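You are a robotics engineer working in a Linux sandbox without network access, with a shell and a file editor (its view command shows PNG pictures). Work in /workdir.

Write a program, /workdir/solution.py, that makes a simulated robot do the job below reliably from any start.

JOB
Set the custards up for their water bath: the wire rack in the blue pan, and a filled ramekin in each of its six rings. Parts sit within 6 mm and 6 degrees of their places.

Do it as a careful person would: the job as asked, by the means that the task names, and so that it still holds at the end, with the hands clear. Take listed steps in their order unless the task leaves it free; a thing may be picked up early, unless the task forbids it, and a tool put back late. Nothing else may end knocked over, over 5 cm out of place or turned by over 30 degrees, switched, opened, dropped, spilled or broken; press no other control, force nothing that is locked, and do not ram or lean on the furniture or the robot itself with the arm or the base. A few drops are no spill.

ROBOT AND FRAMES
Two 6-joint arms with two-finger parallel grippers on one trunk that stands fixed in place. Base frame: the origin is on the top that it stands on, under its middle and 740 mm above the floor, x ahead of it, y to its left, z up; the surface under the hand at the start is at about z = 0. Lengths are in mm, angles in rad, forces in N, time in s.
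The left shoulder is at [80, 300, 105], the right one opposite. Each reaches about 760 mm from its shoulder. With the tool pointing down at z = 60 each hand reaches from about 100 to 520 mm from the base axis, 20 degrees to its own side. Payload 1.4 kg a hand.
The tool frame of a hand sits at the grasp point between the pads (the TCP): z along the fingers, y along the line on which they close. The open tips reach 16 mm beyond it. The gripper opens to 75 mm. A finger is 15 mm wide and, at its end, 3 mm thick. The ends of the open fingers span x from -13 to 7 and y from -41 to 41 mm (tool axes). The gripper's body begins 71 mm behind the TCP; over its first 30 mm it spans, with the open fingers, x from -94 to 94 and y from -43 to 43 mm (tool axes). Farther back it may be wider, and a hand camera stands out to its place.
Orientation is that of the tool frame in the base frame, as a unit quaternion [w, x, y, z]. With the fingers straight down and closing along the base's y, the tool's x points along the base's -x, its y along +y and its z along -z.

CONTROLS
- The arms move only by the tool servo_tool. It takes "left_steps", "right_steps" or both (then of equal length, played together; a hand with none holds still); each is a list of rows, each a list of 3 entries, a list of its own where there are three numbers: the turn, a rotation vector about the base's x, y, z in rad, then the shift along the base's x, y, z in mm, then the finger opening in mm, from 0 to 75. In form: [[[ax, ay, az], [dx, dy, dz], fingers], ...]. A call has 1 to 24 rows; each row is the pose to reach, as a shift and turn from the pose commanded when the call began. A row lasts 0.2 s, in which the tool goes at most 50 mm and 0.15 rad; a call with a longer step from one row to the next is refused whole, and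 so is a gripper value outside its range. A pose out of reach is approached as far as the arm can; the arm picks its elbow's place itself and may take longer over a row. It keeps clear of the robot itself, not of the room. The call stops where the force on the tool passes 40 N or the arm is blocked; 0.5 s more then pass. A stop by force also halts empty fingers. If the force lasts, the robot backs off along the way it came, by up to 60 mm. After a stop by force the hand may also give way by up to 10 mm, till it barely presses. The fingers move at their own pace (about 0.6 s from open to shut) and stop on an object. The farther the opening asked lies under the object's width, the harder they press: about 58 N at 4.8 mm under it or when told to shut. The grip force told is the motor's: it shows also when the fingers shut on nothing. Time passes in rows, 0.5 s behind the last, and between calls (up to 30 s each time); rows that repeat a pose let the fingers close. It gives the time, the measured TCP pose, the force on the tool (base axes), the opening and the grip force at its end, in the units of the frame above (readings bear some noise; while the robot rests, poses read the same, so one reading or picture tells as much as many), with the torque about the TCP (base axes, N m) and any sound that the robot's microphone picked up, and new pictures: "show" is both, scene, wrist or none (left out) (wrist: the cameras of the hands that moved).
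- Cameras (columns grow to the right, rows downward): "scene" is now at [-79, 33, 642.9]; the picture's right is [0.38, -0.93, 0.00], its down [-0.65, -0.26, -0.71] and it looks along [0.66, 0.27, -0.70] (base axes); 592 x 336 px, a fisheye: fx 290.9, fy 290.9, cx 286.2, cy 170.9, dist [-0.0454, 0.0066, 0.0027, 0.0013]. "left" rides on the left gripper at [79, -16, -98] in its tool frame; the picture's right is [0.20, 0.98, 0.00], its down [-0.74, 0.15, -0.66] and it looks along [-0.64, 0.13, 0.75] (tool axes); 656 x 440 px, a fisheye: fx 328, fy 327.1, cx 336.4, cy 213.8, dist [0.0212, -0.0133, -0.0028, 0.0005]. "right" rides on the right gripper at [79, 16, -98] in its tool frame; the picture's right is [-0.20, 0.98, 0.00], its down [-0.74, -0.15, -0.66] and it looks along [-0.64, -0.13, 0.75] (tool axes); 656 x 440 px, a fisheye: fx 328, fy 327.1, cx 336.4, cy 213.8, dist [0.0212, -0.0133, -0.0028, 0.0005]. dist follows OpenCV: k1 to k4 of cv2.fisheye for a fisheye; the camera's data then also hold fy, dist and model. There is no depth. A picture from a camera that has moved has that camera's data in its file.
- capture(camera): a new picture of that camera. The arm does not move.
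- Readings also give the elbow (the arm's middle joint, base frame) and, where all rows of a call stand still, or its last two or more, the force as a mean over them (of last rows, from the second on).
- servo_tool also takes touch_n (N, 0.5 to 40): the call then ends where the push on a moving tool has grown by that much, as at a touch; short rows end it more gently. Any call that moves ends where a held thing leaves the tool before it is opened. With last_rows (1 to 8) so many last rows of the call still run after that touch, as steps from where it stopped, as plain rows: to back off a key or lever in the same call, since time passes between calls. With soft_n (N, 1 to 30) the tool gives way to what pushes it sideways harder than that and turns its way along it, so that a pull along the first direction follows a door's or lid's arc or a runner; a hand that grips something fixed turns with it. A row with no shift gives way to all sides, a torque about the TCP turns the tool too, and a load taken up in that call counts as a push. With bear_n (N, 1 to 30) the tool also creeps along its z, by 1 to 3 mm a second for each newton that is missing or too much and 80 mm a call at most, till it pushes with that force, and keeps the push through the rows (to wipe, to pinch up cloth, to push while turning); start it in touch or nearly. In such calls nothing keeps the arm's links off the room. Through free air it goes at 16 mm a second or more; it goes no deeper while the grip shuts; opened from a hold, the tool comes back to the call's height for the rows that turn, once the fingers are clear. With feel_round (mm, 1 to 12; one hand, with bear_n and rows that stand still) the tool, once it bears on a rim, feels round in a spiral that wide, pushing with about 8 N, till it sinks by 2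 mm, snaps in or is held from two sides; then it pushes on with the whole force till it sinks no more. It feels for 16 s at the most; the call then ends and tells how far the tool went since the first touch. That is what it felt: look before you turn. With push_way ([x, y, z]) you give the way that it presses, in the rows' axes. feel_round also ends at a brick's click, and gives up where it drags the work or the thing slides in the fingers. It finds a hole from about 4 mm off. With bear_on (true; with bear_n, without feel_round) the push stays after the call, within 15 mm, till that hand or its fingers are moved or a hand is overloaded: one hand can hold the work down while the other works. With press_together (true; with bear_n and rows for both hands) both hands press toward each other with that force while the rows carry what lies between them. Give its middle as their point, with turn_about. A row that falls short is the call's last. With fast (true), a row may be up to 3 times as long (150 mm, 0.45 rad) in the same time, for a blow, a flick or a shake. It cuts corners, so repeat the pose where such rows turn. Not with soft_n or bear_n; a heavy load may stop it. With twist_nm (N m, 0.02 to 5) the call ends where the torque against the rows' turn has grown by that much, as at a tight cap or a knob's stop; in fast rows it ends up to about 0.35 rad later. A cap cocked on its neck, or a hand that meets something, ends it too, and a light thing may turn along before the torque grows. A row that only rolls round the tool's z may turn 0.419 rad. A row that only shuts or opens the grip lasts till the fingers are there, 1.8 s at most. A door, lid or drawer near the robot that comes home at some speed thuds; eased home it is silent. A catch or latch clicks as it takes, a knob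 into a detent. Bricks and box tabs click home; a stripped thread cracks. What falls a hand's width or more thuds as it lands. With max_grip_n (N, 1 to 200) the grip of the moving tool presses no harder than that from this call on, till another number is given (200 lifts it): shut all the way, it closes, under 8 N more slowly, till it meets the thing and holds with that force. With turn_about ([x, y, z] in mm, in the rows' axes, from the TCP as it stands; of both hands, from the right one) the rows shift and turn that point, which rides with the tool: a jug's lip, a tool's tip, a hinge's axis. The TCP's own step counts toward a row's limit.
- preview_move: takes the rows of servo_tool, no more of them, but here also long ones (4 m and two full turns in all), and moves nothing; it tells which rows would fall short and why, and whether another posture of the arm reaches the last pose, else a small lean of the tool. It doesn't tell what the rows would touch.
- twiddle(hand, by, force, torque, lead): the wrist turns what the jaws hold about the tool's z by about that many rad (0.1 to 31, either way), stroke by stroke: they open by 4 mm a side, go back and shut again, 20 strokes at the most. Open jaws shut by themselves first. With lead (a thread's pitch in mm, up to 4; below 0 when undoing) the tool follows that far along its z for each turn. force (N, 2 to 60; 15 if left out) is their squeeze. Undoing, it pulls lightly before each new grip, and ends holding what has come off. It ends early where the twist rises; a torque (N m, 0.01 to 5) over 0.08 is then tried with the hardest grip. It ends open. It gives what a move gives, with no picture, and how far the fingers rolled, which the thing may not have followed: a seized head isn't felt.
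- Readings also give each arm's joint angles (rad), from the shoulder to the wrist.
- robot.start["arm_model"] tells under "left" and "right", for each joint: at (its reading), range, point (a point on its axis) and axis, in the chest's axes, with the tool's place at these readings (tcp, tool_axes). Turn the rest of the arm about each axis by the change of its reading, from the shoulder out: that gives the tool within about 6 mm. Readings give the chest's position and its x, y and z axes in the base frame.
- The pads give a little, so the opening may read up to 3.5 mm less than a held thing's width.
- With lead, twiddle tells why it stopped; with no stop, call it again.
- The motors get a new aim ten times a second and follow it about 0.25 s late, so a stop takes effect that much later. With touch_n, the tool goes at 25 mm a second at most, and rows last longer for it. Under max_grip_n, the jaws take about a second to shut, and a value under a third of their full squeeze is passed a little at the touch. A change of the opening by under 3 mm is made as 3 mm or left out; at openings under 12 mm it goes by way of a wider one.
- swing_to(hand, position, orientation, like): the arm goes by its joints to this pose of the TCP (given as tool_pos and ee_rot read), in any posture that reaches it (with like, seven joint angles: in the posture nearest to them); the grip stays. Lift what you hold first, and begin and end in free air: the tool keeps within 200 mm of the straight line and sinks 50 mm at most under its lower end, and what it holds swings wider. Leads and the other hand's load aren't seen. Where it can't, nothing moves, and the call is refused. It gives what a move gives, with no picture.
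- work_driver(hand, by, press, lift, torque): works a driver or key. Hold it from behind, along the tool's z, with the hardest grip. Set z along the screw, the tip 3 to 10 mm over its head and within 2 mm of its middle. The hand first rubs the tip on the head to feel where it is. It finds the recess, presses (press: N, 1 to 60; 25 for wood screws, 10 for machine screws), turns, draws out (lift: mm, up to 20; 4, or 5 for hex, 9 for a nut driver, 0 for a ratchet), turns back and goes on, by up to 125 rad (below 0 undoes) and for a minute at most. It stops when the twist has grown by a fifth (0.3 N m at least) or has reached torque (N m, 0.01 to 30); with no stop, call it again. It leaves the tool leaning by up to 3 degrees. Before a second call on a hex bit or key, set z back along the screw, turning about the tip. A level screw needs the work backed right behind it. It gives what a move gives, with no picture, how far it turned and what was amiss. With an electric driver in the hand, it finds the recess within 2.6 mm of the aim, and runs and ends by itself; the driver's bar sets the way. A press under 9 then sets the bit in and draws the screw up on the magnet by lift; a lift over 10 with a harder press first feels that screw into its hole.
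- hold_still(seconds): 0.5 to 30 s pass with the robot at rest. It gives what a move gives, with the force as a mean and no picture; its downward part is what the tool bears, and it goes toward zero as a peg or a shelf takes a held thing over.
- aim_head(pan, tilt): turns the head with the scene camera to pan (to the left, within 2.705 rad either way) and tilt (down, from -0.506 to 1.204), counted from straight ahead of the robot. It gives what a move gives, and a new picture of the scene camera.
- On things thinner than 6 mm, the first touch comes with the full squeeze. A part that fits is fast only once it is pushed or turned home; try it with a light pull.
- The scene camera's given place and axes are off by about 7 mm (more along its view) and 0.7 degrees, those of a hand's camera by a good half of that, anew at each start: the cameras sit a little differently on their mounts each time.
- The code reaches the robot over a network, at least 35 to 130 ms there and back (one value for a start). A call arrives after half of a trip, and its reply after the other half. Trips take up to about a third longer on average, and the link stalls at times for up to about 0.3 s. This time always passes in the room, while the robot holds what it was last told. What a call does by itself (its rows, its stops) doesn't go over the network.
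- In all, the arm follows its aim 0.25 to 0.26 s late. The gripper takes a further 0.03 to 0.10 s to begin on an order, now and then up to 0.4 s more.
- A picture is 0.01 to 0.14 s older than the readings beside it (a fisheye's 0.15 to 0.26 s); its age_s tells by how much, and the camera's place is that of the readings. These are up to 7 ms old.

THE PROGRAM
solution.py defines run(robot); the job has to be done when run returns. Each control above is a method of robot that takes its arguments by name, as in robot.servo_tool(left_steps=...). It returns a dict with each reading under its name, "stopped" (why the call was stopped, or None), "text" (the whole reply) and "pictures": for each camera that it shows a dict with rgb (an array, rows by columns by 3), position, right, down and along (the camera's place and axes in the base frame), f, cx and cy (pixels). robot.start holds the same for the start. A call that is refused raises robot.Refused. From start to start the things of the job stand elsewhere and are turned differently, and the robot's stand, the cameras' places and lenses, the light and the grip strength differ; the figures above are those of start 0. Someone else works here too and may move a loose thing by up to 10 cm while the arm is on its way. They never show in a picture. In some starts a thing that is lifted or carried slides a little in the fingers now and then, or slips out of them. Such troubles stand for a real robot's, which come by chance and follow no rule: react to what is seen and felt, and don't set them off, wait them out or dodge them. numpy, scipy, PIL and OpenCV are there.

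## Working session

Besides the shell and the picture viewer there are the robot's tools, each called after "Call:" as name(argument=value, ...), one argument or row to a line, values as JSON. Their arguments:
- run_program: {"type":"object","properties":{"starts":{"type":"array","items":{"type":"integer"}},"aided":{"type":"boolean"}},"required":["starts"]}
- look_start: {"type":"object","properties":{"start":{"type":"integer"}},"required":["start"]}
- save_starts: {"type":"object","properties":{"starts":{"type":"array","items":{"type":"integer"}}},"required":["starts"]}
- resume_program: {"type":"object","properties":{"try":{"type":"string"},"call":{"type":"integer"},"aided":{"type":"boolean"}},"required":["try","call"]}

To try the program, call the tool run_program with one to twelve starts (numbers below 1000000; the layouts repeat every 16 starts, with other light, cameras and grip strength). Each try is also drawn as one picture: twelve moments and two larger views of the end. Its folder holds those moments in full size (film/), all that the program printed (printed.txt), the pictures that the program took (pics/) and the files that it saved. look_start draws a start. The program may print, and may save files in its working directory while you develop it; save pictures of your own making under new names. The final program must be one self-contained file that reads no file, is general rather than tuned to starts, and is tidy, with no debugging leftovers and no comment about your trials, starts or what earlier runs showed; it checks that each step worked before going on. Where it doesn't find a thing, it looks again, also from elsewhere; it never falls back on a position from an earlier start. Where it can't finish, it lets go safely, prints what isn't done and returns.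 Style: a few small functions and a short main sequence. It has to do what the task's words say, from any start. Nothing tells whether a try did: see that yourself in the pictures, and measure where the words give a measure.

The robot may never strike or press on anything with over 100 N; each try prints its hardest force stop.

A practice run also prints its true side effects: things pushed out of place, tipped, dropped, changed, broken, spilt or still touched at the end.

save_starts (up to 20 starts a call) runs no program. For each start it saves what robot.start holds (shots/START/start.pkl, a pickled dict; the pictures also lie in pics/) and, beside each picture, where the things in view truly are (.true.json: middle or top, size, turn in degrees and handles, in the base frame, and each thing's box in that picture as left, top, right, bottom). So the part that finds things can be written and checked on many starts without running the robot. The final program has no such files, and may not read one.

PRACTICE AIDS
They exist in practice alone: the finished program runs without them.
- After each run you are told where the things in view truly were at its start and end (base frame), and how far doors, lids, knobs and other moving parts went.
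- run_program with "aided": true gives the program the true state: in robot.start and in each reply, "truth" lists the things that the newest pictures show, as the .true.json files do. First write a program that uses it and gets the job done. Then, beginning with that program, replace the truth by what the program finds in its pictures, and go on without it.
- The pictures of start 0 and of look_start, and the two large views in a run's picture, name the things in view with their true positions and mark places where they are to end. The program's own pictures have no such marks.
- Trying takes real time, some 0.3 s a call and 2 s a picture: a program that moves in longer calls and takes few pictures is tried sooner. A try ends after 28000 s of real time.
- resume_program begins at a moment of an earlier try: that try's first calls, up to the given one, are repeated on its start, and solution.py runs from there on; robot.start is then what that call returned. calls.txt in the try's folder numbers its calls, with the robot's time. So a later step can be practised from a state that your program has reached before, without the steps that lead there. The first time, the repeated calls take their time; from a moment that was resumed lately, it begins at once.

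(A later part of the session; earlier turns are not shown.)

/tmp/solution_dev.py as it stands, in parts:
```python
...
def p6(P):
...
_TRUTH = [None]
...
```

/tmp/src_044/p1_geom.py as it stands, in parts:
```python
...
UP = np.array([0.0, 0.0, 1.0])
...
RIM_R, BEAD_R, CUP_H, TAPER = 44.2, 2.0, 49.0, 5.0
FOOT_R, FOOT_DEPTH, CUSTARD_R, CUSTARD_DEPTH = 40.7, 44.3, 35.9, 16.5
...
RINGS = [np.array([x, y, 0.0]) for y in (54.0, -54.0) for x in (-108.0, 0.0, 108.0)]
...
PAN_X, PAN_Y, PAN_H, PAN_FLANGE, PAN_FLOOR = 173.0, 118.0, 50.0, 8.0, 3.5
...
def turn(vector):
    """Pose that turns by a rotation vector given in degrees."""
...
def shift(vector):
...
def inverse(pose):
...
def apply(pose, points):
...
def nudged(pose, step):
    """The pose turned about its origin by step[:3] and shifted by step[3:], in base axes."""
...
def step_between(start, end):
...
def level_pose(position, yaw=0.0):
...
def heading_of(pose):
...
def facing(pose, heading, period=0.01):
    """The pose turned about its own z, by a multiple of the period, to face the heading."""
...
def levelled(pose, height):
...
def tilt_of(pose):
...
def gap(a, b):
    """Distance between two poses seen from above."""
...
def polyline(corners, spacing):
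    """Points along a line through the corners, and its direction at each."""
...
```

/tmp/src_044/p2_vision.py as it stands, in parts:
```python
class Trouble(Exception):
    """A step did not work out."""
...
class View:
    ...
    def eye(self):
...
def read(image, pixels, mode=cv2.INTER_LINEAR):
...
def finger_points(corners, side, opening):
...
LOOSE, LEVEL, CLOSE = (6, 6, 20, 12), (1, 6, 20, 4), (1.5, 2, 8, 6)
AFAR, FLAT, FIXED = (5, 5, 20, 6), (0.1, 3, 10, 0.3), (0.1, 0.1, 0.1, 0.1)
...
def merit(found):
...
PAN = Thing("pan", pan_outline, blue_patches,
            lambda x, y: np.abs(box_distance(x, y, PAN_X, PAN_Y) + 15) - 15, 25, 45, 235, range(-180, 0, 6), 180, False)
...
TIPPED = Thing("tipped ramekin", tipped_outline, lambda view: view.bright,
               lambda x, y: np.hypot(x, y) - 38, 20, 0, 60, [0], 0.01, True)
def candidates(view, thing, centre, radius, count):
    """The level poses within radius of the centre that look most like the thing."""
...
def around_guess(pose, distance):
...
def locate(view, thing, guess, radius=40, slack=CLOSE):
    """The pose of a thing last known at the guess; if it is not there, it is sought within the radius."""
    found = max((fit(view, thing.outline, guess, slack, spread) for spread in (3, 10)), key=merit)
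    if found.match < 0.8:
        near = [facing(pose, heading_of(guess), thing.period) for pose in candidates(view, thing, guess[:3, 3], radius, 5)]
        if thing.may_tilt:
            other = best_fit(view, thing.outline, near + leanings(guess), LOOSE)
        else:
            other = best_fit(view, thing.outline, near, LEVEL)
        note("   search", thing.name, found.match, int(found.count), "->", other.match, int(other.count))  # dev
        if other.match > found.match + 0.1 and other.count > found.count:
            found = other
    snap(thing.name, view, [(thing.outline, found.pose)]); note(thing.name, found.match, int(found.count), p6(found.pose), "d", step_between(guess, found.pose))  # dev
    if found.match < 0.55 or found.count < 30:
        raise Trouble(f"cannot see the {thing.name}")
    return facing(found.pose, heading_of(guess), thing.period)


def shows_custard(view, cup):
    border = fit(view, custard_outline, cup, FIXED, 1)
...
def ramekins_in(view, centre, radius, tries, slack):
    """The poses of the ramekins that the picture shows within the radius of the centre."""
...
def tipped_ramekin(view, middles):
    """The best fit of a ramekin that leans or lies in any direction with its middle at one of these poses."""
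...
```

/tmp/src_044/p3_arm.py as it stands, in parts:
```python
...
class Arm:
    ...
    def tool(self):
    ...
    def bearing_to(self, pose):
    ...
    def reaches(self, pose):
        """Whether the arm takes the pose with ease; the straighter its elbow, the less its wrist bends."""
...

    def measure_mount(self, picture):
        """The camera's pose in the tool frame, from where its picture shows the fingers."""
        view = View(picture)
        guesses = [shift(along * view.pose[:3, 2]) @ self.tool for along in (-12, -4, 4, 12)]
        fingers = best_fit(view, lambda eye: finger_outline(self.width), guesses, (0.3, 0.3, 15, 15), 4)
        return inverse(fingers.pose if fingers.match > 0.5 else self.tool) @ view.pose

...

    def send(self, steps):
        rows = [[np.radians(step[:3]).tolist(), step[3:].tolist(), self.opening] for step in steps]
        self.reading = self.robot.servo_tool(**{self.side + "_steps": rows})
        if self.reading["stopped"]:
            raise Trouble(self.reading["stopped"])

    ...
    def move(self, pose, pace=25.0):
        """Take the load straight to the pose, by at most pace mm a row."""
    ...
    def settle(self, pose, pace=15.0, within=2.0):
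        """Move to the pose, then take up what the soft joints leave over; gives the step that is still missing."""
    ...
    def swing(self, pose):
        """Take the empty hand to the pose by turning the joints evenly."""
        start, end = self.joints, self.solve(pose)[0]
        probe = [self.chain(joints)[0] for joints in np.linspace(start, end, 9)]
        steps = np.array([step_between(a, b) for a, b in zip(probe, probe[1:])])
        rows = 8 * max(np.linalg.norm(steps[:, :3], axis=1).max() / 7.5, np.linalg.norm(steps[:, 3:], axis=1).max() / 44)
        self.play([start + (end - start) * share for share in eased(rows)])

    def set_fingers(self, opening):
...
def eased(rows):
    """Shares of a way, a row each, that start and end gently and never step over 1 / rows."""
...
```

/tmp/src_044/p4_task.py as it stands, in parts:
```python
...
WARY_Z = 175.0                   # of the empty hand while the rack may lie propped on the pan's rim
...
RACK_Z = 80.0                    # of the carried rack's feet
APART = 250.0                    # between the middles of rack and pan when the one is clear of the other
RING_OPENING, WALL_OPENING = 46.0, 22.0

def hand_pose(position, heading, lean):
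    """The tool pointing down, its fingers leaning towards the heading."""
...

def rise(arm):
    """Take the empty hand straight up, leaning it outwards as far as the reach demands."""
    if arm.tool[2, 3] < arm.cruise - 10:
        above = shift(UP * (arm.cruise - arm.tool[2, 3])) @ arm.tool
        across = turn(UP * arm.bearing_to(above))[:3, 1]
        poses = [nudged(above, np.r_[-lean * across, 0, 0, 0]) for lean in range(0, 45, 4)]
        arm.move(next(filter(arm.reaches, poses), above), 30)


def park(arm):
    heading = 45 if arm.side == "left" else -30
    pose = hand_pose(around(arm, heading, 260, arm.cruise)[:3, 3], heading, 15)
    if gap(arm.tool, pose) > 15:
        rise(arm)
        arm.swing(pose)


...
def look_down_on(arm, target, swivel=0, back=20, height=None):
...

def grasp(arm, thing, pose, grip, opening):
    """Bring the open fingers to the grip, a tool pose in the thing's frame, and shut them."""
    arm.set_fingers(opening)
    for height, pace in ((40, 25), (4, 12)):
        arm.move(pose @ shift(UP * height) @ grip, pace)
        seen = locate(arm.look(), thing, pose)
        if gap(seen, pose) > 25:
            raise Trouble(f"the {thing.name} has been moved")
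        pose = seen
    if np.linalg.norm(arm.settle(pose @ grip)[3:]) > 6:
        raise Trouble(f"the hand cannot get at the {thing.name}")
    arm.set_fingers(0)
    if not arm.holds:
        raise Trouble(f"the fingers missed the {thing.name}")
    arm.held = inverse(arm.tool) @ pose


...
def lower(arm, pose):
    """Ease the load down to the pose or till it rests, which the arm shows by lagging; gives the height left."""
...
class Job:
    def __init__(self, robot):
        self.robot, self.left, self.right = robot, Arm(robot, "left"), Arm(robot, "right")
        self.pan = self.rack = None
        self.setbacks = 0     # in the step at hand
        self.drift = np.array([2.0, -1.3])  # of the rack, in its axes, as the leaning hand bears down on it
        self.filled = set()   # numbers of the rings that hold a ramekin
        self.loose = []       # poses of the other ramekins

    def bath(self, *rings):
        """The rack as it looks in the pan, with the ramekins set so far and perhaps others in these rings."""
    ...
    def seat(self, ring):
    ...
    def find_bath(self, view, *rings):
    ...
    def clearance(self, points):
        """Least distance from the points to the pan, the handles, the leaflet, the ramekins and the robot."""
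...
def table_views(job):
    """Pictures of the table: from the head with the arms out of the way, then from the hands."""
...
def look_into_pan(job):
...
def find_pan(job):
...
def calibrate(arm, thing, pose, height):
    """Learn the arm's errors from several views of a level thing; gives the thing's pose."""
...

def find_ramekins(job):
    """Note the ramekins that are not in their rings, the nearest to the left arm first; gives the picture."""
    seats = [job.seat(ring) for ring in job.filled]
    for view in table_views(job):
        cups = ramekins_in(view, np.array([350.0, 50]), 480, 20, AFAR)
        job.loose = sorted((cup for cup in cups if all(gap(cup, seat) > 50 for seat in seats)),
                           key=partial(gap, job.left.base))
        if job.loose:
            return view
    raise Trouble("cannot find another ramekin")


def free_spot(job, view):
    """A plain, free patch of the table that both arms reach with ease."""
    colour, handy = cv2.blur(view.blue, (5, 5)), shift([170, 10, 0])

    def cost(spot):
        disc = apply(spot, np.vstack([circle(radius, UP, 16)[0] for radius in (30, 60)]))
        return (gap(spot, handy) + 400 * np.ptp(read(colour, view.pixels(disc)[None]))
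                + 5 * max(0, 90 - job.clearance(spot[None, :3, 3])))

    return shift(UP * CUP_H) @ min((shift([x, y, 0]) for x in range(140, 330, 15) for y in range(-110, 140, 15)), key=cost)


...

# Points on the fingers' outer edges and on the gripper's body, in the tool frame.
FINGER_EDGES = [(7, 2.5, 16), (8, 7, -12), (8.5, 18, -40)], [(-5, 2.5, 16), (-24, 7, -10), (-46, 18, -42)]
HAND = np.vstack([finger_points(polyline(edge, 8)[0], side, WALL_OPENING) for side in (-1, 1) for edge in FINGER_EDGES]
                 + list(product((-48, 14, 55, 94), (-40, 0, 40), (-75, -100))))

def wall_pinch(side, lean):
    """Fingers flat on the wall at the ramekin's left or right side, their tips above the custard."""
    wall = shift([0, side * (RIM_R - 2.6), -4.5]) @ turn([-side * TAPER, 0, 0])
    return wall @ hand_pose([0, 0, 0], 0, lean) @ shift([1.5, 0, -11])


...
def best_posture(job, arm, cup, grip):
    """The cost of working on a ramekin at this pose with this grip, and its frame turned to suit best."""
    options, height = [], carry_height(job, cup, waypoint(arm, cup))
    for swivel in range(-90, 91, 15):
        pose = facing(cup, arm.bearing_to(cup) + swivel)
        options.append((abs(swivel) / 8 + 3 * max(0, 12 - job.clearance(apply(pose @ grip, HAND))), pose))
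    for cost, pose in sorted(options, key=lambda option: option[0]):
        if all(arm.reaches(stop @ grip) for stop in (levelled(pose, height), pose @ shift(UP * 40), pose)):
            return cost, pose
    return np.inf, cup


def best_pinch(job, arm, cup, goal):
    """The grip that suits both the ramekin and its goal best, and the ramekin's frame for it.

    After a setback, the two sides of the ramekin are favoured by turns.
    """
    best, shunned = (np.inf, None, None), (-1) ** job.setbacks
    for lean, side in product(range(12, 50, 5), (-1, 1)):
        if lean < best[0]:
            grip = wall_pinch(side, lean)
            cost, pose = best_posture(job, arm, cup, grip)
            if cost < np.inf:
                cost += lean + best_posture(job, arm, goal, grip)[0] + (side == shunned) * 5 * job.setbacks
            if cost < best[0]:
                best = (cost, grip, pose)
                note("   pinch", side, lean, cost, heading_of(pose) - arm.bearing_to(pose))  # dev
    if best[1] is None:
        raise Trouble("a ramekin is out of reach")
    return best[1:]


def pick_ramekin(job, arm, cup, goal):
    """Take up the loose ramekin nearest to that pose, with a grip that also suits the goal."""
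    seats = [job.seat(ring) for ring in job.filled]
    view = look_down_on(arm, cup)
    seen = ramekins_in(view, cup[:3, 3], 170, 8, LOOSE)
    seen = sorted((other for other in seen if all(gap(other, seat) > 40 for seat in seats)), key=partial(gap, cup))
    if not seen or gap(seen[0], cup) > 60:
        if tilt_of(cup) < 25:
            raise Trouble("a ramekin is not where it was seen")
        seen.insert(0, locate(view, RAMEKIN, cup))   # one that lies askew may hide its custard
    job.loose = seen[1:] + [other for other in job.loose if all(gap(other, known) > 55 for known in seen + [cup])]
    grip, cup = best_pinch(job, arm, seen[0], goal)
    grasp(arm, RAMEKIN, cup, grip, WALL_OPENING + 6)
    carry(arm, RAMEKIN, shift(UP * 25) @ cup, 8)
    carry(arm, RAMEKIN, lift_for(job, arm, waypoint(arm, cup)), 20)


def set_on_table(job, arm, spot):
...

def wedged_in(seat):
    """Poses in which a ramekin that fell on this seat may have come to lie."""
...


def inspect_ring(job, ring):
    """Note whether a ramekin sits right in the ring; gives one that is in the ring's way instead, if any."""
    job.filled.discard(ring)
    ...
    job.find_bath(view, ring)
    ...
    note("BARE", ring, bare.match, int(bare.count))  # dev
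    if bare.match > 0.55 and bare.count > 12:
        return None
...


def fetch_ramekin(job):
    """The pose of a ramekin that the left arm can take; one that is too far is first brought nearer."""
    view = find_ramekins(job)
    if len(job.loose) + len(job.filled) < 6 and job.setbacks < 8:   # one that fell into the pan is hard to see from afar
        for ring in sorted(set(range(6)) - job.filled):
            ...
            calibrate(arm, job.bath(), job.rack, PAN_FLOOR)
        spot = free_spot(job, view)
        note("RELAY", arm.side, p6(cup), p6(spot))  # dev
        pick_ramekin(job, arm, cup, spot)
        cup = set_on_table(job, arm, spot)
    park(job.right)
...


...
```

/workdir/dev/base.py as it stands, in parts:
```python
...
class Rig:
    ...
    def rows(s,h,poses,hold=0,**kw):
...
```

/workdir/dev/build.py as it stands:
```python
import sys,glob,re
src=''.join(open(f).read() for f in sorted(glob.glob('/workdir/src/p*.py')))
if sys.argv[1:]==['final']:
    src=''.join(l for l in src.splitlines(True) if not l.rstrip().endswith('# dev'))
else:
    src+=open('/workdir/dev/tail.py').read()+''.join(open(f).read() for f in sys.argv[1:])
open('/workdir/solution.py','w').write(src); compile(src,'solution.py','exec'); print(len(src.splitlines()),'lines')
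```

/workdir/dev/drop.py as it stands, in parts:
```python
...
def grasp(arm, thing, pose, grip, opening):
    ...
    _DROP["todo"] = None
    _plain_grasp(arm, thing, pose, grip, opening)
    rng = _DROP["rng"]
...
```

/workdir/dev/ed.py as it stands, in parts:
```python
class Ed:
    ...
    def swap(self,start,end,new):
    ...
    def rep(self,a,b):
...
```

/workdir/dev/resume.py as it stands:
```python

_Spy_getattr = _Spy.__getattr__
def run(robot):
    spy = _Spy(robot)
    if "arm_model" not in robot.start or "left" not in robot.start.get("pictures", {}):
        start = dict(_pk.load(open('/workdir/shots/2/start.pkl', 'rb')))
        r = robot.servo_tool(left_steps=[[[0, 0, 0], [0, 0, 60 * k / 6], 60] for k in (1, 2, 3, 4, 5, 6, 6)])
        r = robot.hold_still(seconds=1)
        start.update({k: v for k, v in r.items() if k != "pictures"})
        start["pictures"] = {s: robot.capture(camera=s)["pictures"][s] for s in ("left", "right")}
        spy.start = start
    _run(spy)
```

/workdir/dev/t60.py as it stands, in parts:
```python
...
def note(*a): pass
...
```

```bash
cd /workdir; python3 - <<'E'
exec(open('/workdir/dev/ed.py').read())
with Ed('p2_vision.py') as e:
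    e.rep('''    return facing(found.pose, heading_of(guess), thing.period)


def shows''','''    return guess @ facing(inverse(guess) @ found.pose, 0, thing.period)


def shows''')
with Ed('p3_arm.py') as e:
    e.rep('''    def measure_mount(''','''    def has_room(self, *poses):
        """Whether the tool gets to these poses, one after the other, without the arm meeting the robot itself."""
        return "would meet" not in self.robot.preview_move(**self.rows(step_between(self.tool, p) for p in poses))["text"]

    def measure_mount(''')
    e.swap('''    def send(self, steps):''','''        if self.reading["stopped"]''','''    def rows(self, steps):
        return {self.side + "_steps": [[np.radians(step[:3]).tolist(), step[3:].tolist(), self.opening] for step in steps]}

    def send(self, steps):
        self.reading = self.robot.servo_tool(**self.rows(steps))
''')
    e.rep('''        """Take the empty hand to the pose by turning the joints evenly."""''','''        """Take the tool to the pose by turning the joints evenly; with a load, at half the speed."""''')
    e.rep('''for share in eased(rows)])''','''for share in eased(rows * (1 + self.holds))])''')
with Ed('p4_task.py') as e:
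    e.swap('def rise(arm):','def park(','''def rise(arm, height=None):
    """Take the tool straight up, leaning it outwards as far as the reach demands."""
    climb = (height or arm.cruise) - arm.tool[2, 3]
    if climb > 10:
        above = shift(UP * climb) @ arm.tool
        across = turn(UP * arm.bearing_to(above))[:3, 1]
        poses = [nudged(above, np.r_[-lean * across, 0, 0, 0]) for lean in range(0, 45, 4)]
        arm.move(next(filter(arm.reaches, poses), above), 30)


''')
    e.rep('''def grasp(arm, thing, pose, grip, opening):
    """Bring the open fingers to the grip, a tool pose in the thing's frame, and shut them."""
    arm.set_fingers(opening)
    for height, pace in ((40, 25), (4, 12)):
        arm.move(pose @ shift(UP * height) @ grip, pace)''','''def grasp(arm, thing, pose, grip, opening, approach=(0, 0, 40)):
    """Bring the open fingers by way of the approach to the grip, both in the thing's frame, and shut them."""
    arm.set_fingers(opening)
    for share, pace in ((1, 25), (0.1, 12)):
        arm.move(pose @ shift(np.multiply(approach, share)) @ grip, pace)''')
    e.rep('''        self.loose = []       # poses of the other ramekins
''','''        self.loose = []       # poses of the other ramekins
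        self.spot = None      # where a ramekin can be stood for the time being
''')
    e.swap('def find_ramekins(job):','def free_spot(','''def fallen_ramekins(view, known):
    """The pose of a ramekin that lies tipped over away from the known ones, in a list, if the picture shows one."""
    middles = candidates(view, TIPPED, np.array([300.0, 50, LYING_Z]), 380, 20)
    found = tipped_ramekin(view, [middle for middle in middles if all(gap(middle, cup) > 60 for cup in known)])
    return [found.pose] if found.match > 0.75 and found.count > 75 else []


def find_ramekins(job):
    """Note the ramekins that are not in their rings: a fallen one first, then the nearest to the left arm."""
    seats = [job.seat(ring) for ring in job.filled]
    for view in table_views(job):
        cups = ramekins_in(view, np.array([350.0, 50]), 480, 20, AFAR)
        job.loose = sorted((cup for cup in cups if all(gap(cup, seat) > 50 for seat in seats)),
                           key=partial(gap, job.left.base))
        if job.setbacks and len(job.loose + seats) < 6:
            job.loose[:0] = fallen_ramekins(view, job.loose + seats)
        if job.loose:
            job.spot = free_spot(job, view)
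            return
    raise Trouble("cannot find another ramekin")


''')
    e.rep('''APART = 250.0 ''','''LYING_Z = 45.0                   # of the middle of a ramekin that has tipped over
APART = 250.0 ''')
    e.rep('RING_OPENING, WALL_OPENING = 46.0, 22.0','RING_OPENING, WALL_OPENING, FULL_OPENING = 46.0, 22.0, 75.0')
    e.swap('# Points on the fingers\' outer edges','def wall_pinch(','''def leeway(job, tool, opening=WALL_OPENING):
    """How far the fingers and the gripper's body stay off the board and everything else at this tool pose."""
    edges = [(7, 2.5, 16), (8, 7, -12), (8.5, 18, -40)], [(-5, 2.5, 16), (-24, 7, -10), (-46, 18, -42)]
    fingers = [finger_points(polyline(edge, 8)[0], side, opening) for side in (-1, 1) for edge in edges]
    points = apply(tool, np.vstack(fingers + list(product((-48, 14, 55, 94), (-40, 0, 40), (-75, -100)))))
    return min(job.clearance(points), points[:, 2].min() - 10)


''')
    e.rep('job.clearance(apply(pose @ grip, HAND))','leeway(job, pose @ grip)')
    e.rep('''            if cost < best[0]:
                best = (cost, grip, pose)''','''            if cost < best[0] and arm.has_room(pose @ shift(UP * 40) @ grip, pose @ grip):
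                best = (cost, grip, pose)''')
    e.swap('def pick_ramekin(','    grip, cup = best_pinch','''def sight_tipped(arm, place):
    """The pose of a ramekin that leans or lies near this place, from the side that shows most of it."""
    middle = levelled(place @ shift(UP * -CUP_H / 2), LYING_Z)
    views = (look_down_on(arm, middle, swivel) for swivel in (-45, 0, 45))
    found = max((tipped_ramekin(view, around_guess(middle, 15)) for view in views), key=merit)
    return found.pose if merit(found) > 65 else None


def sight_ramekin(job, arm, guess):
    """The pose of the loose ramekin near the guess, seen from close by; its neighbours are noted too."""
    seats = [job.seat(ring) for ring in job.filled]
    seen = ramekins_in(look_down_on(arm, guess), guess[:3, 3], 170, 8, LOOSE)
    seen = [cup for cup in seen if all(gap(cup, seat) > 40 for seat in seats)]
    cup = min((cup for cup in seen if gap(cup, guess) < 60 and tilt_of(cup) < 25), key=partial(gap, guess), default=None)
    if cup is None and job.setbacks:
        cup = sight_tipped(arm, guess)
    if cup is None:
        raise Trouble("a ramekin is not where it was seen")
    seen = [other for other in seen if other is not cup and (tilt_of(cup) < 25 or gap(other, cup) > 55)]
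    job.loose = seen + [other for other in job.loose if all(gap(other, known) > 55 for known in seen + [cup, guess])]
    return cup


def first_workable(job, arm, grips, approach):
    """The first of these pairs of a ramekin's pose and a grip that the open hand can get to."""
    for pose, grip in grips:
        stops = pose @ shift(approach) @ grip, pose @ grip
        if all(leeway(job, stop, FULL_OPENING) > 0 and arm.reaches(stop) for stop in stops) and arm.has_room(*stops):
            return pose, grip
    return None, None


def stand_up(job, arm, cup):
    """Take a lying ramekin between foot and rim, and let it rock upright on the free spot; gives whether there was room."""
    approach, edge = (60, 0, 0), shift([-FOOT_R, 0, -CUP_H])
    spins = sorted((cup @ turn(UP * spin) for spin in range(0, 360, 10)), key=lambda pose: -pose[2, 0])[:9]
    grips = [shift(UP * -CUP_H / 2) @ turn([0, cant - 90, 0]) @ turn(UP * roll) @ shift([12, 0, -14])
             for cant in (0, -10, 10) for roll in (-90, 90)]
    cup, grip = first_workable(job, arm, product(spins, grips), approach)
    if cup is None:
        return False
    note("STAND UP", arm.side, p6(cup), p6(cup @ grip))  # dev
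    grasp(arm, TIPPED, cup, grip, FULL_OPENING, approach)
    grip, arm.held = inverse(arm.held), np.eye(4)
    rise(arm, WARY_Z)
    on_edge = [facing(job.spot, arm.bearing_to(job.spot) + 180 + swivel) @ edge @ turn([0, -40, 0]) @ inverse(edge)
               for swivel in (30, -30, 60, -60, 0)]
    arm.swing(hand_pose(job.spot[:3, 3] + UP * 125, arm.bearing_to(job.spot), 25))
    rest, _ = first_workable(job, arm, [(shift(UP * 10) @ pose, grip) for pose in on_edge], approach)
    if rest is None:
        raise Trouble("there is no room to stand a ramekin up")
    arm.move(shift(UP * 90) @ rest @ grip, 20)
    arm.settle(shift(UP * 12) @ rest @ grip, 15)
    lower(arm, shift(UP * -18) @ rest @ grip)
    arm.set_fingers(FULL_OPENING)
    arm.move(arm.tool @ shift(UP * -60), 8)
    return True


def pick_ramekin(job, arm, cup, goal):
    """Take up the loose ramekin nearest to that pose, with a grip that also suits the goal."""
    cup = sight_ramekin(job, arm, cup)
    if tilt_of(cup) > 55 and stand_up(job, arm, cup):
        raise Trouble("a ramekin had tipped over and was stood up")
''')
    e.rep('best_pinch(job, arm, seen[0], goal)','best_pinch(job, arm, cup, goal)')
    e.swap('def wedged_in(','def inspect_ring(','')
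    e.swap('''    if bare.match > 0.55 and bare.count > 12:''','def fetch_ramekin','''    return None if bare.match > 0.55 and bare.count > 12 else seat


''')
    e.rep('''gives one that is in the ring's way instead, if any."""''','''if something else is in the ring's way, gives its pose."""''')
    e.rep('''    view = find_ramekins(job)
''','''    find_ramekins(job)
''')
    e.rep('''        spot = free_spot(job, view)
        note("RELAY", arm.side, p6(cup), p6(spot))  # dev
        pick_ramekin(job, arm, cup, spot)
        cup = set_on_table(job, arm, spot)''','''        note("RELAY", arm.side, p6(cup), p6(job.spot))  # dev
        pick_ramekin(job, arm, cup, job.spot)
        cup = set_on_table(job, arm, job.spot)''')
E
sed -i 's/def grasp(arm, thing, pose, grip, opening):/def grasp(arm, thing, *rest):/; s/_plain_grasp(arm, thing, pose, grip, opening)/_plain_grasp(arm, thing, *rest)/' dev/drop.py
for s in 120 122 123 125 126 127 128 129 131; do echo == $s; grep -n "^SETBACK\|^DROP\|^FILL\|^RING.* 0\.[89]\|^RING.* 1\.0" runs/043_start$s/log.txt | cut -c1-110 | awk '!/RING/' | head -30; done
```

```text
== 120
110:FILL 0 [237.8 -66.4  53.7  -1.    1.7   0. ]
248:FILL 1 [154.1  39.8  48.1   0.2  -0.2  74.4]
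341:SETBACK 357.1 the hand is held up
376:SETBACK 389.7 the hand is held up
409:SETBACK 422.2 the hand is held up
454:DROP right [533.  -69.6 100.    2.8  -1.   25.9]
458:SETBACK 454.5 dropped on purpose
509:DROP right [290.  -99.8 100.9  -0.4  -1.   44.4]
513:SETBACK 503.4 dropped on purpose
547:SETBACK 557.6 the hand is held up
597:DROP right [177.2 -26.4 115.7   0.3   0.1  66.1]
601:SETBACK 589.9 dropped on purpose
638:SETBACK 647.2 the hand is held up
703:FILL 2 [138.   85.2  49.3   0.4  -0.4  78.6]
789:FILL 3 [193.8 -35.7  54.   -0.7   1.2   0. ]
813:SETBACK 856.1 stopped in row 7 (left hand): the held thing left the tool; the commanded pose is now the me
873:FILL 3 [169.8  84.7  49.5  -0.   -0.4  74. ]
892:DROP left [168.6  87.  120.8   1.4  -0.1 -63.1]
896:SETBACK 954.5 dropped on purpose
917:FILL 3 [168.5  77.9  52.3   0.7   1.1  -0. ]
1039:FILL 4 [154.6  41.2  48.5   0.1  -0.7  74.4]
1066:DROP left [244.2 142.7 133.6  -0.3   0.  -40.3]
1070:SETBACK 1137.3 dropped on purpose
1094:FILL 4 [230.7 137.5  52.  -14.8  -1.3  -0.1]
1109:SETBACK 1174.3 the hand cannot get at the ramekin
1132:FILL 4 [230.9 137.6  52.  -14.5  -1.2  -0. ]
1137:SETBACK 1197.4 a ramekin is not where it was seen
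1199:FILL 4 [155.9  24.8  48.   -0.3  -0.3 133.5]
1287:FILL 5 [230.4 137.9  52.  -15.2  -1.3  -0.1]
1294:SETBACK 1368.3 a ramekin is not where it was seen
== 122
108:FILL 0 [136.8   7.7  56.8  -5.    1.9   0.1]
134:DROP left [282.9 222.4 160.7  -0.2  -0.6 -21. ]
138:SETBACK 182.7 dropped on purpose
191:SETBACK 221.2 cannot tell whether ring 5 is empty
245:SETBACK 261.2 cannot tell whether ring 5 is empty
298:SETBACK 298.8 cannot tell whether ring 5 is empty
350:SETBACK 338.9 cannot tell whether ring 5 is empty
403:SETBACK 379.6 cannot tell whether ring 5 is empty
458:SETBACK 419.4 cannot tell whether ring 5 is empty
510:SETBACK 459.3 cannot tell whether ring 5 is empty
555:DROP right [223.1 -57.  158.5   0.4  -0.3  55.9]
559:SETBACK 470.2 dropped on purpose
618:FILL 0 [139.5  86.3  50.9   0.2  -0.6 153.3]
642:DROP left [188.6  74.9 136.2  -0.6   0.1 -60.3]
646:SETBACK 626.9 dropped on purpose
661:FILL 0 [ 158.8 -144.9   55.3   -7.7    1.     0. ]
673:SETBACK 656.8 cannot see the ramekin
716:DROP right [210.8 -81.  135.6  -0.1  -0.5  56.1]
720:SETBACK 670.4 dropped on purpose
775:SETBACK 758.7 cannot tell whether ring 5 is empty
827:SETBACK 805.3 cannot tell whether ring 5 is empty
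879:SETBACK 851.2 cannot tell whether ring 5 is empty
935:FILL 1 [326.1 266.2  85.7  30.9  33.8 -77.6]
946:SETBACK 913.1 cannot see the ramekin
== 123
112:FILL 0 [135.9  43.9  52.8   2.6   1.3  -0. ]
124:SETBACK 150.6 the ramekin has been moved
141:FILL 0 [161.7  90.2  53.   -0.4   0.9   0. ]
161:SETBACK 189.2 stopped in row 7 (left hand): the held thing left the tool; the commanded pose is now the me
177:FILL 0 [113.5  78.2  52.1   2.9   1.6  -0. ]
201:DROP left [206.6  97.9 156.9   1.   -1.9 -52.1]
205:SETBACK 242.0 dropped on purpose
311:FILL 0 [139.6  39.7  51.8  -0.2  -0.4 166.8]
336:DROP left [191.1  76.5 155.5  -0.4   0.2 -60. ]
340:SETBACK 379.2 dropped on purpose
399:FILL 0 [168.9 -97.1  53.3   0.    1.3  -0. ]
422:DROP left [ 161.4  -73.   133.7    0.5   -0.3 -100. ]
426:SETBACK 450.0 dropped on purpose
515:DROP right [233.2 -17.7 157.7  -0.3   0.4  58.7]
519:SETBACK 498.5 dropped on purpose
617:FILL 0 [318.7 119.1  83.8  -0.4  -2.1  28. ]
739:FILL 1 [168.5  63.4  51.8   0.5   0.4  -0. ]
886:SETBACK 847.5 stopped in row 4 (right hand): the held thing left the tool; the commanded pose is now the m
978:FILL 2 [140.8  57.4  53.4   0.   -0.7  77.4]
1088:FILL 3 [188.6 -12.   54.5  -4.8   7.4   0.8]
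1092:SETBACK 1096.6 a ramekin is not where it was seen
1133:FILL 3 [188.7 -12.   54.5  -5.    7.3   0.8]
1137:SETBACK 1137.7 a ramekin is not where it was seen
1185:SETBACK 1179.1 a ramekin is not where it was seen
1269:SETBACK 1226.9 the hand is held up
1313:FILL 3 [117.7  90.4  51.6   2.5   1.9  -0. ]
1476:SETBACK 1484.8 cannot find another ramekin
1581:SETBACK 1612.6 cannot find another ramekin
1675:SETBACK 1742.7 cannot find another ramekin
1776:SETBACK 1873.6 cannot find another ramekin
== 125
84:SETBACK 112.5 the rack does not sit in the middle of the pan
122:FILL 0 [251.3 -11.6  50.2   3.8  -1.7  -0. ]
148:DROP left [253.7 158.9 162.4  -0.3  -0.1 -34.2]
152:SETBACK 189.5 dropped on purpose
211:FILL 0 [379.5 -25.7  51.3   1.1   0.4  -0. ]
360:DROP right [ 171.7 -151.4  134.9   -0.     0.1   77.9]
364:SETBACK 335.3 dropped on purpose
420:FILL 1 [ 158.  -143.6   48.2    5.    -3.3    0.2]
433:SETBACK 436.0 cannot see the ramekin
529:FILL 1 [154.8  55.1  48.1  -0.3  -0.5  75.1]
686:FILL 2 [156.   10.7  47.8  -0.2  -0.3  72.9]
843:FILL 3 [154.5  11.7  47.3   0.2  -0.9  72.9]
865:DROP left [186.7  70.4 132.6   0.1   0.2 -61. ]
869:SETBACK 898.8 dropped on purpose
910:FILL 3 [195.8  77.8  49.7   4.8  -0.7  -0.1]
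1052:FILL 4 [155.1   9.2  48.2  -0.1  -0.4  73.1]
1073:DROP left [170.8  45.8 136.5  -0.2  -0.  -66.3]
1077:SETBACK 1116.4 dropped on purpose
1111:FILL 4 [174.   51.3  49.6   9.2   1.6   0. ]
1288:SETBACK 1308.2 cannot find another ramekin
1405:SETBACK 1449.8 cannot find another ramekin
1516:SETBACK 1575.5 cannot find another ramekin
1633:SETBACK 1705.1 cannot find another ramekin
1743:SETBACK 1836.6 cannot find another ramekin
1854:SETBACK 1970.0 cannot find another ramekin
1970:SETBACK 2097.1 cannot find another ramekin
2078:SETBACK 2226.5 cannot find another ramekin
2190:SETBACK 2353.7 cannot find another ramekin
2307:SETBACK 2483.9 cannot find another ramekin
== 126
45:SETBACK 60.6 cannot see the rack
136:FILL 0 [208.7  -7.4  53.4  -5.1  -0.1   0. ]
255:DROP right [173.9  -8.7 102.7  -0.2  -0.1  68.4]
259:SETBACK 247.7 dropped on purpose
278:FILL 1 [177.8  15.9  51.9   1.2  -0.3   0. ]
307:DROP left [425.8 246.8 132.   -0.2   0.3 -34.4]
311:SETBACK 362.6 dropped on purpose
358:DROP right [178.7 -23.4  95.2   0.3  -0.3  66.3]
362:SETBACK 375.2 dropped on purpose
381:FILL 2 [180.7 -20.2  51.5   1.4  -0.1   0. ]
505:FILL 3 [170.6  10.5  47.7  -0.3  -0.2  70.3]
531:DROP left [251.3 199.9 160.2  -0.5   0.  -26.5]
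535:SETBACK 599.2 dropped on purpose
617:FILL 3 [170.1  10.5  51.6  -0.1  -0.4 115.3]
757:FILL 4 [169.6  10.7  49.1   0.2  -0.3  70.2]
780:DROP left [282.7 202.2 133.3  -0.2  -0.  -24.2]
784:SETBACK 880.6 dropped on purpose
796:FILL 4 [311.2 207.8  81.7   1.1   0.1   0. ]
979:SETBACK 1043.8 cannot find another ramekin
1100:SETBACK 1191.5 cannot find another ramekin
1221:SETBACK 1335.1 cannot find another ramekin
1318:SETBACK 1472.2 a ramekin is not where it was seen
1440:SETBACK 1561.9 cannot find another ramekin
1566:SETBACK 1694.1 cannot find another ramekin
1689:SETBACK 1827.0 cannot find another ramekin
1812:SETBACK 1959.0 cannot find another ramekin
1938:SETBACK 2086.4 cannot find another ramekin
2062:SETBACK 2214.0 cannot find another ramekin
== 127
112:FILL 0 [120.  -14.9  53.5   2.1   0.6  -0. ]
192:FILL 1 [340.3 -42.5  55.3   1.8   0.9   0.1]
221:DROP left [287.   59.9 162.1  -0.2   0.1 -44.6]
225:SETBACK 260.0 dropped on purpose
315:DROP right [211.4 -74.2 132.2  -0.3  -0.3  56.1]
319:SETBACK 302.7 dropped on purpose
405:DROP right [156.1  56.5 101.6   0.4   0.3  75.1]
409:SETBACK 396.5 dropped on purpose
498:DROP right [292.6 -96.2 134.4  -0.5   0.6  42.9]
502:SETBACK 481.3 dropped on purpose
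556:FILL 1 [295.5 -89.   53.7  -0.4   0.7   0. ]
670:FILL 2 [154.   68.1  53.5   1.5   0.4  -0. ]
701:DROP left [395.7 150.5 156.9  -0.1  -0.  -32.2]
705:SETBACK 698.4 dropped on purpose
717:FILL 2 [395.7 151.4  81.5   0.5  -0.1   0. ]
863:FILL 3 [154.6  54.8  47.8   0.2  -0.3  74.9]
998:FILL 4 [155.2  54.9  48.3   0.2  -0.7  74.9]
1168:SETBACK 1170.0 cannot find another ramekin
1277:SETBACK 1316.9 cannot find another ramekin
1382:SETBACK 1451.4 cannot find another ramekin
1486:SETBACK 1576.2 cannot find another ramekin
1591:SETBACK 1703.7 cannot find another ramekin
1699:SETBACK 1834.7 cannot find another ramekin
1808:SETBACK 1968.8 cannot find another ramekin
1915:SETBACK 2096.1 cannot find another ramekin
2022:SETBACK 2223.9 cannot find another ramekin
2131:SETBACK 2353.8 cannot find another ramekin
2240:SETBACK 2482.9 cannot find another ramekin
== 128
107:FILL 0 [169.9  27.8  49.6   3.7   0.1   0. ]
228:DROP right [185.  -58.  126.7   0.6  -0.3  62.4]
232:SETBACK 214.8 dropped on purpose
252:FILL 1 [175.9 -55.7  50.4  -2.    0.9   0. ]
362:DROP right [ 258.7 -137.6  132.5   -0.3    1.    39.2]
366:SETBACK 369.8 dropped on purpose
425:FILL 2 [154.7  40.4  49.4  -0.   -0.6  74.2]
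451:DROP left [209.   80.8 161.3  -0.1  -0.  -56.5]
455:SETBACK 512.7 dropped on purpose
473:FILL 2 [212.8  75.7  50.9   0.5   1.8   0. ]
595:FILL 3 [153.9  39.9  50.3   0.1  -0.3  74.5]
718:FILL 4 [155.2  40.1  48.6  -0.1  -0.4  74.3]
742:DROP left [253.6 156.4 134.4   0.2   0.2 -36.2]
746:SETBACK 844.7 dropped on purpose
764:FILL 4 [229.9 158.5  52.6  -4.3  -9.5  -0.8]
771:SETBACK 864.2 a ramekin is not where it was seen
790:FILL 4 [228.7 160.2  50.8 -13.2  -1.7  -0. ]
796:SETBACK 888.2 a ramekin is not where it was seen
856:FILL 4 [155.4  39.7  49.8  -0.1  -0.2 149.4]
937:FILL 5 [228.5 160.   50.9 -13.2  -2.4  -0.1]
944:SETBACK 1057.3 a ramekin is not where it was seen
963:FILL 5 [228.7 159.9  51.  -12.7  -2.3  -0. ]
969:SETBACK 1081.7 a ramekin is not where it was seen
988:FILL 5 [228.4 159.9  51.1 -12.9  -2.4  -0. ]
1006:SETBACK 1119.4 the hand cannot get at the ramekin
1025:FILL 5 [228.7 160.1  50.7 -13.   -2.4  -0. ]
1032:SETBACK 1143.3 a ramekin is not where it was seen
1051:FILL 5 [228.4 160.   51.  -13.   -2.5  -0. ]
1056:SETBACK 1167.8 a ramekin is not where it was seen
1074:FILL 5 [229.8 158.2  53.   -3.8  -9.1  -0.7]
== 129
114:FILL 0 [172.1  90.5  51.9   0.3   0.2   0. ]
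139:DROP left [241.1 151.5 161.8  -0.5   0.  -38.9]
143:SETBACK 168.4 dropped on purpose
159:FILL 0 [214.  135.   54.2  -5.7 -10.   -1.1]
164:SETBACK 186.0 a ramekin is not where it was seen
180:FILL 0 [214.2 134.9  54.2  -5.7 -10.1  -1. ]
185:SETBACK 206.5 a ramekin is not where it was seen
226:DROP right [352.8 -32.4 129.5   0.   -1.   41.7]
230:SETBACK 217.1 dropped on purpose
290:FILL 0 [154.5  25.3  64.2  -0.1  -0.2  73.7]
369:FILL 1 [214.1 135.   54.2  -5.7  -9.9  -1. ]
374:SETBACK 395.8 a ramekin is not where it was seen
391:FILL 1 [214.2 134.9  54.2  -5.4 -10.1  -1. ]
396:SETBACK 417.2 a ramekin is not where it was seen
413:FILL 1 [214.2 134.9  54.1  -5.6  -9.9  -1. ]
418:SETBACK 437.4 a ramekin is not where it was seen
478:FILL 1 [154.2  23.8  59.6  -0.5  -0.  148.5]
506:DROP left [332.6 237.8 158.5   0.2   0.3 -13.5]
510:SETBACK 543.6 dropped on purpose
529:FILL 1 [330.2 214.9  56.  -14.4  -9.   -0.4]
609:FILL 2 [214.4 134.7  54.1  -5.3 -10.7  -1. ]
615:SETBACK 639.9 a ramekin is not where it was seen
633:FILL 2 [214.4 134.7  54.1  -5.3 -10.6  -1. ]
637:SETBACK 663.9 a ramekin is not where it was seen
655:FILL 2 [214.4 134.7  54.2  -5.3 -10.5  -1. ]
659:SETBACK 687.3 a ramekin is not where it was seen
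714:FILL 2 [153.5  23.5  59.7  -0.1  -0.5 148.4]
744:DROP left [330.4 150.1 158.   -0.1   0.3 -30.5]
748:SETBACK 798.5 dropped on purpose
769:FILL 2 [348.2 144.2  56.8  -3.9  -1.7  -0.1]
== 131
110:FILL 0 [246.3 -55.9  51.    1.3   0.5  -0. ]
137:DROP left [248.4 127.1 160.9  -0.2  -0.3 -39.9]
141:SETBACK 182.2 dropped on purpose
259:FILL 0 [154.1  25.1  47.5  -0.   -0.2  73.7]
420:FILL 1 [153.7  25.7  48.5   0.1  -0.4  73.9]
438:SETBACK 503.5 stopped in row 7 (left hand): the held thing left the tool; the commanded pose is now the me
493:FILL 1 [157.9  15.3  48.9   2.6   0.8  -0. ]
641:FILL 2 [154.9  24.6  48.3   0.3  -0.4  73.8]
667:DROP left [227.1  94.6 159.    0.1  -0.1 -51.9]
671:SETBACK 736.5 dropped on purpose
720:FILL 2 [173.3  89.2  50.1   1.9   1.3  -0. ]
849:SETBACK 878.1 stopped in row 5 (right hand): the held thing left the tool; the commanded pose is now the m
918:DROP right [168.9   1.7 131.7  -0.2  -0.4  69.6]
922:SETBACK 940.1 dropped on purpose
1002:FILL 3 [154.  130.4  51.2   0.1  -0.6  62.7]
1025:DROP left [302.6 290.  159.1  -0.2  -0.1  -3. ]
1029:SETBACK 1105.6 dropped on purpose
1039:FILL 3 [302.2 289.9  81.8   1.    0.3   0. ]
1166:DROP right [210.6 -84.8 135.3  -0.1  -0.7  56.1]
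1170:SETBACK 1201.7 dropped on purpose
1206:FILL 4 [216.  -96.7  51.1   1.5   0.3  -0. ]
1376:SETBACK 1428.0 cannot find another ramekin
1481:SETBACK 1563.4 cannot find another ramekin
1594:SETBACK 1693.2 cannot find another ramekin
1702:SETBACK 1822.6 cannot find another ramekin
1811:SETBACK 1956.2 cannot find another ramekin
1918:SETBACK 2089.5 cannot find another ramekin
2029:SETBACK 2215.9 cannot find another ramekin
2136:SETBACK 2346.3 cannot find another ramekin
2241:SETBACK 2474.9 cannot find another ramekin
```

```bash
cd /workdir; cat > dev/resume3.py <<'E'

def set_rack(job):
    job.pan = find_pan(job)
    things = _TRUTH[0]["truth"]
    job.pan = locate(look_into_pan(job), PAN, job.pan, 130, LEVEL)
    job.rack = shift(UP * PAN_FLOOR) @ job.pan
    rack = [t for t in things if t["name"] == "wire rack"][0]
    true_rack = facing(level_pose(rack["centre"], rack["yaw"]), heading_of(job.pan), 180)
    job.filled = {k for k in range(6) for t in things if "filled" in t["name"] and t["tilt"] < 3 and t["centre"][2] < 40
                  and np.linalg.norm(apply(true_rack, RINGS[k])[:2] - t["centre"][:2]) < 8}
    note("FILLED", job.filled)
    job.find_bath(look_into_pan(job))
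    job.rack = calibrate(job.left, job.bath(), job.rack, PAN_FLOOR)
    job.spot = shift([170, 10, CUP_H])
_MAX_SETBACKS = 9
_plain_fill, _FIRST, _FILLS = fill_ring, [1], [0]
def fill_ring(job, ring):
    if ring in job.filled: return
    if _FIRST: _FIRST.pop(); raise Trouble("begin")
    _plain_fill(job, ring)
    _FILLS[0] += 1
    if _FILLS[0] >= _MAX_FILLS: raise SystemExit("enough")
_MAX_FILLS = 1
E
python3 dev/build.py dev/resume.py dev/resume3.py
cat > dev/callat.py <<'E'
import sys
for a in sys.argv[2:]:
    s,t=a.split(':')
    L=[l.split() for l in open(f'/workdir/runs/{sys.argv[1]}_start{s}/calls.txt')]
    print(s,t,[l[0] for l in L if l[0].isdigit() and abs(float(l[1])-float(t))<0.06])
E
python3 dev/callat.py 043 120:1137.3 122:182.7 123:242.0 123:498.5 125:189.5 125:898.8 126:599.2 127:260.0 128:844.7 129:168.4 131:182.2 131:736.5 120:357.1
```

```text
1428 lines
120 1137.3 ['655']
122 182.7 ['107']
123 242.0 ['144']
123 498.5 ['296']
125 189.5 ['117']
125 898.8 ['549']
126 599.2 ['374']
127 260.0 ['166']
128 844.7 ['525']
129 168.4 ['108']
131 182.2 ['111']
131 736.5 ['445']
120 357.1 ['227']
```

Call:
resume_program(
  try="043_start131",
  call=111,
  aided=true,
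)

```text
start 131: the program crashed; ended at 448 s after 150 calls; force stops 0; side effects: none; picture: runs/045_start131/film.png
truly, at the start (base frame, mm): enamel pan middle [370.0, 217.0, 25.0], turned -89.0 degrees; wire rack middle [341.0, 539.0, 47.0], turned 5.0 degrees; filled ramekin middle [227.0, -235.0, 30.0], turned -98.0 degrees; filled ramekin middle [338.0, -238.0, 30.0], turned 91.0 degrees; filled ramekin middle [509.0, -221.0, 34.0], turned 65.0 degrees; filled ramekin middle [242.0, -38.0, 34.0], turned -25.0 degrees; filled ramekin middle [360.0, -47.0, 34.0], turned -2.0 degrees; filled ramekin middle [479.0, -55.0, 34.0], turned 21.0 degrees; ramekin board middle [356.0, -106.0, 5.0], turned -94.0 degrees; bath leaflet middle [623.0, 230.0, 133.0], turned -90.0 degrees
truly, at the end (base frame, mm): enamel pan middle [370.0, 217.0, 25.0], turned -89.0 degrees; wire rack middle [372.0, 217.0, 51.0], turned -89.0 degrees; filled ramekin middle [227.0, -235.0, 30.0], turned -98.0 degrees; filled ramekin middle [338.0, -238.0, 30.0], turned 91.0 degrees; filled ramekin middle [509.0, -221.0, 34.0], turned 65.0 degrees; filled ramekin middle [425.0, 327.0, 37.0], turned 107.0 degrees; filled ramekin middle [360.0, -47.0, 34.0], turned -2.0 degrees; filled ramekin middle [479.0, -55.0, 34.0], turned 21.0 degrees; bath leaflet middle [623.0, 230.0, 133.0], turned -90.0 degrees; ramekin board middle [356.0, -106.0, 5.0], turned -94.0 degrees
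Setback: begin
Setback: a ramekin had tipped over and was stood up
enough
```

```bash
cd /workdir; grep -v "cup?" runs/045_start131/log.txt | sed -n '/SETBACK.*begin/,/was stood/p' | cut -c1-200
```

```text
SETBACK 212.2 begin
    . l t 216.3 n 7 at [405.3 333.  150.5] miss [-0.4 -0.6 -0.5 -1.1 -0.7  0.7] F [-3.6, -1.2, -1.4] w 60.2  
  snap 6 rack
rack 0.88 318 [374.3 217.7   3.1   0.1  -0.2 -88.4] d [ 0.3 -0.   0.1  0.7  0.4  0.1]
  snap 7 seated
RING 0 0.41 74 [-2.8 -0.4  6.6] 0.14
  snap 8 cups
BARE 0 0.84 37
    . l t 222.1 n 12 at [245.3 483.9 149.6] miss [-0.4  0.3 -0.2  1.6  0.1 -0.5] F [1.7, 1.8, 2.1] w 60.2  
  snap 9 cups
  snap 10 tipped
TIPPED 0.95 140 [180.2  90.9  51.  -57.1  -2.9  -0.2] 85.6
FILL 0 [180.2  90.9  51.  -57.1  -2.9  -0.2]
    . l t 241.2 n 18 at [165.6 116.7 150.7] miss [-0.1 -0.2  0.7  0.4 -0.2  0.8] F [1.4, -0.4, 1.6] w 60.2  
  snap 11 cups
    . l t 246.5 n 9 at [207.9 123.3 150.2] miss [-0.1 -0.3  0.1 -2.   1.6  0.3] F [-0.7, 0.6, -1.4] w 60.2  
  snap 12 tipped
TIPPED 0.8 75 [188.1 108.2  46.4 -56.   -3.2  67. ] 78.01
    . l t 257.2 n 9 at [187.  117.5 149.8] miss [ 0.2  0.5 -0.5 -0.4  0.8 -0.4] F [-1.5, 1.7, -1.0] w 60.2  
  snap 13 tipped
TIPPED 0.84 121 [185.4 107.5  46.3 -56.3  -6.8 -67.5] 81.79
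    . l t 267.9 n 10 at [175.5  97.1 150.1] miss [-0.2 -0.1 -0.1  0.5 -0.3  0.1] F [-0.5, 0.8, -0.5] w 60.2  
  snap 14 tipped
TIPPED 1.0 151 [183.6 106.   45.9 -56.6  -6.  -72.2] 83.39
STAND UP left [183.6 106.   45.9 -56.6  -6.   15.2] [208.1 120.9  56.8  -6.4  -1.7  96.2]
    . l t 276.9 n 4 at [176.4  97.2 149.4] miss [ 0.3 -0.3  0.5  0.8  0.1 -0.6] F [1.1, 0.5, -0.5] w 74.9  
    . l t 281.8 n 21 at [214.4 121.2 117.9] miss [-0.  -0.1  0.1 -0.6 -1.6  1.6] F [-0.1, -0.5, -0.2] w 74.9  
   search tipped ramekin 0.74 69 -> 0.79 74
  snap 15 tipped ramekin
tipped ramekin 0.74 69 [185.8 109.8  47.1 -56.1  -5.1  11.4] d [-0.5  4.  -0.9  2.1  3.8  1.2]
    . l t 285.5 n 8 at [213.  124.9  63. ] miss [-0.2 -0.4  0.   0.8  0.2  1.2] F [-1.0, -1.7, 0.6] w 74.9  
   search tipped ramekin 0.74 60 -> 0.82 76
  snap 16 tipped ramekin
tipped ramekin 0.74 60 [183.  110.5  46.6 -56.1  -5.3  11.8] d [ 0.  -0.2  0.2 -2.7  0.7 -0.5]
    . l t 288.4 n 4 at [209.6 125.7  55.7] miss [ 0.1  0.3 -0.2  1.3  0.5 -0. ] F [0.1, -0.3, 1.2] w 74.9  
    . l t 290.5 n 4 at [209.7 126.   55.3] miss [-0.   0.   0.1  0.2  0.3 -0.5] F [-0.3, -0.1, -0.2] w 46.6  
    . l t 292.5 n 7 at [209.2 125.3 168.2] miss [ 0.9  0.6 -0.2 -0.6 -0.8 -7.1] F [-0.4, 0.2, -3.5] w 46.3  
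    . l t 296.1 n 15 at [138.5 -59.  170.9] miss [ 1.6  0.1  0.2 -1.5  5.8 -3.6] F [0.8, -0.6, -2.3] w 46.3  
    . l t 301.0 n 21 at [124.4 -68.9 152.8] miss [ 0.6 -2.6  2.   3.2 -4.3  1. ] F [-1.2, 0.7, -2.8] w 46.3  
    . l t 303.4 n 9 at [121.8 -64.4  75.7] miss [ 0.  -0.1  0.9  0.5  0.5  1.2] F [0.6, -0.3, -1.8] w 46.3  
    . l t 304.8 n 4 at [120.5 -63.   72.9] miss [ 0.3  0.6 -0.1 -1.   1.8 -2.3] F [-0.3, 1.8, -2.2] w 46.3  
    . l t 306.2 n 4 at [121.5 -65.   74.9] miss [-0.2 -0.  -0.3  0.4 -0.7  0.7] F [-1.2, 1.2, -3.2] w 46.3  
    . l t 307.6 n 4 at [122.1 -66.1  67.7] miss [-0.3  0.1 -0.2  0.7 -1.2  2.8] F [0.8, -0.4, -1.5] w 46.3  
    . l t 309.0 n 4 at [119.7 -64.4  56.5] miss [-0.1  0.1 -0.1 -1.7  0.5 -1.3] F [4.3, -4.3, -3.1] w 46.3  
    . l t 310.4 n 4 at [121.6 -64.6  54.4] miss [-0.1  0.1  0.1  0.3  0.4  3.8] F [-1.0, 2.1, 0.2] w 46.3  
    . l t 311.9 n 4 at [121.1 -65.5  53.6] miss [-0.5  0.5 -0.  -0.3 -0.5  4.2] F [-0.5, 0.7, 1.6] w 46.3  
    . l t 313.3 n 4 at [120.8 -66.   52.3] miss [-0.6  0.6 -0.1 -0.7 -1.   3.8] F [1.2, 1.1, 2.4] w 45.4  
    . l t 314.9 n 4 at [121.3 -66.1  49.9] miss [ 0.3 -0.1  0.1  0.5 -0.2 -2.5] F [0.0, 1.1, 0.5] w 74.9  
    . l t 317.7 n 11 at [152.8 -35.6  83.2] miss [ 0.   0.3 -0.3 -3.1 -0.9 -4.5] F [-0.5, -0.7, -2.3] w 74.9  
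SETBACK 317.7 a ramekin had tipped over and was stood up
```

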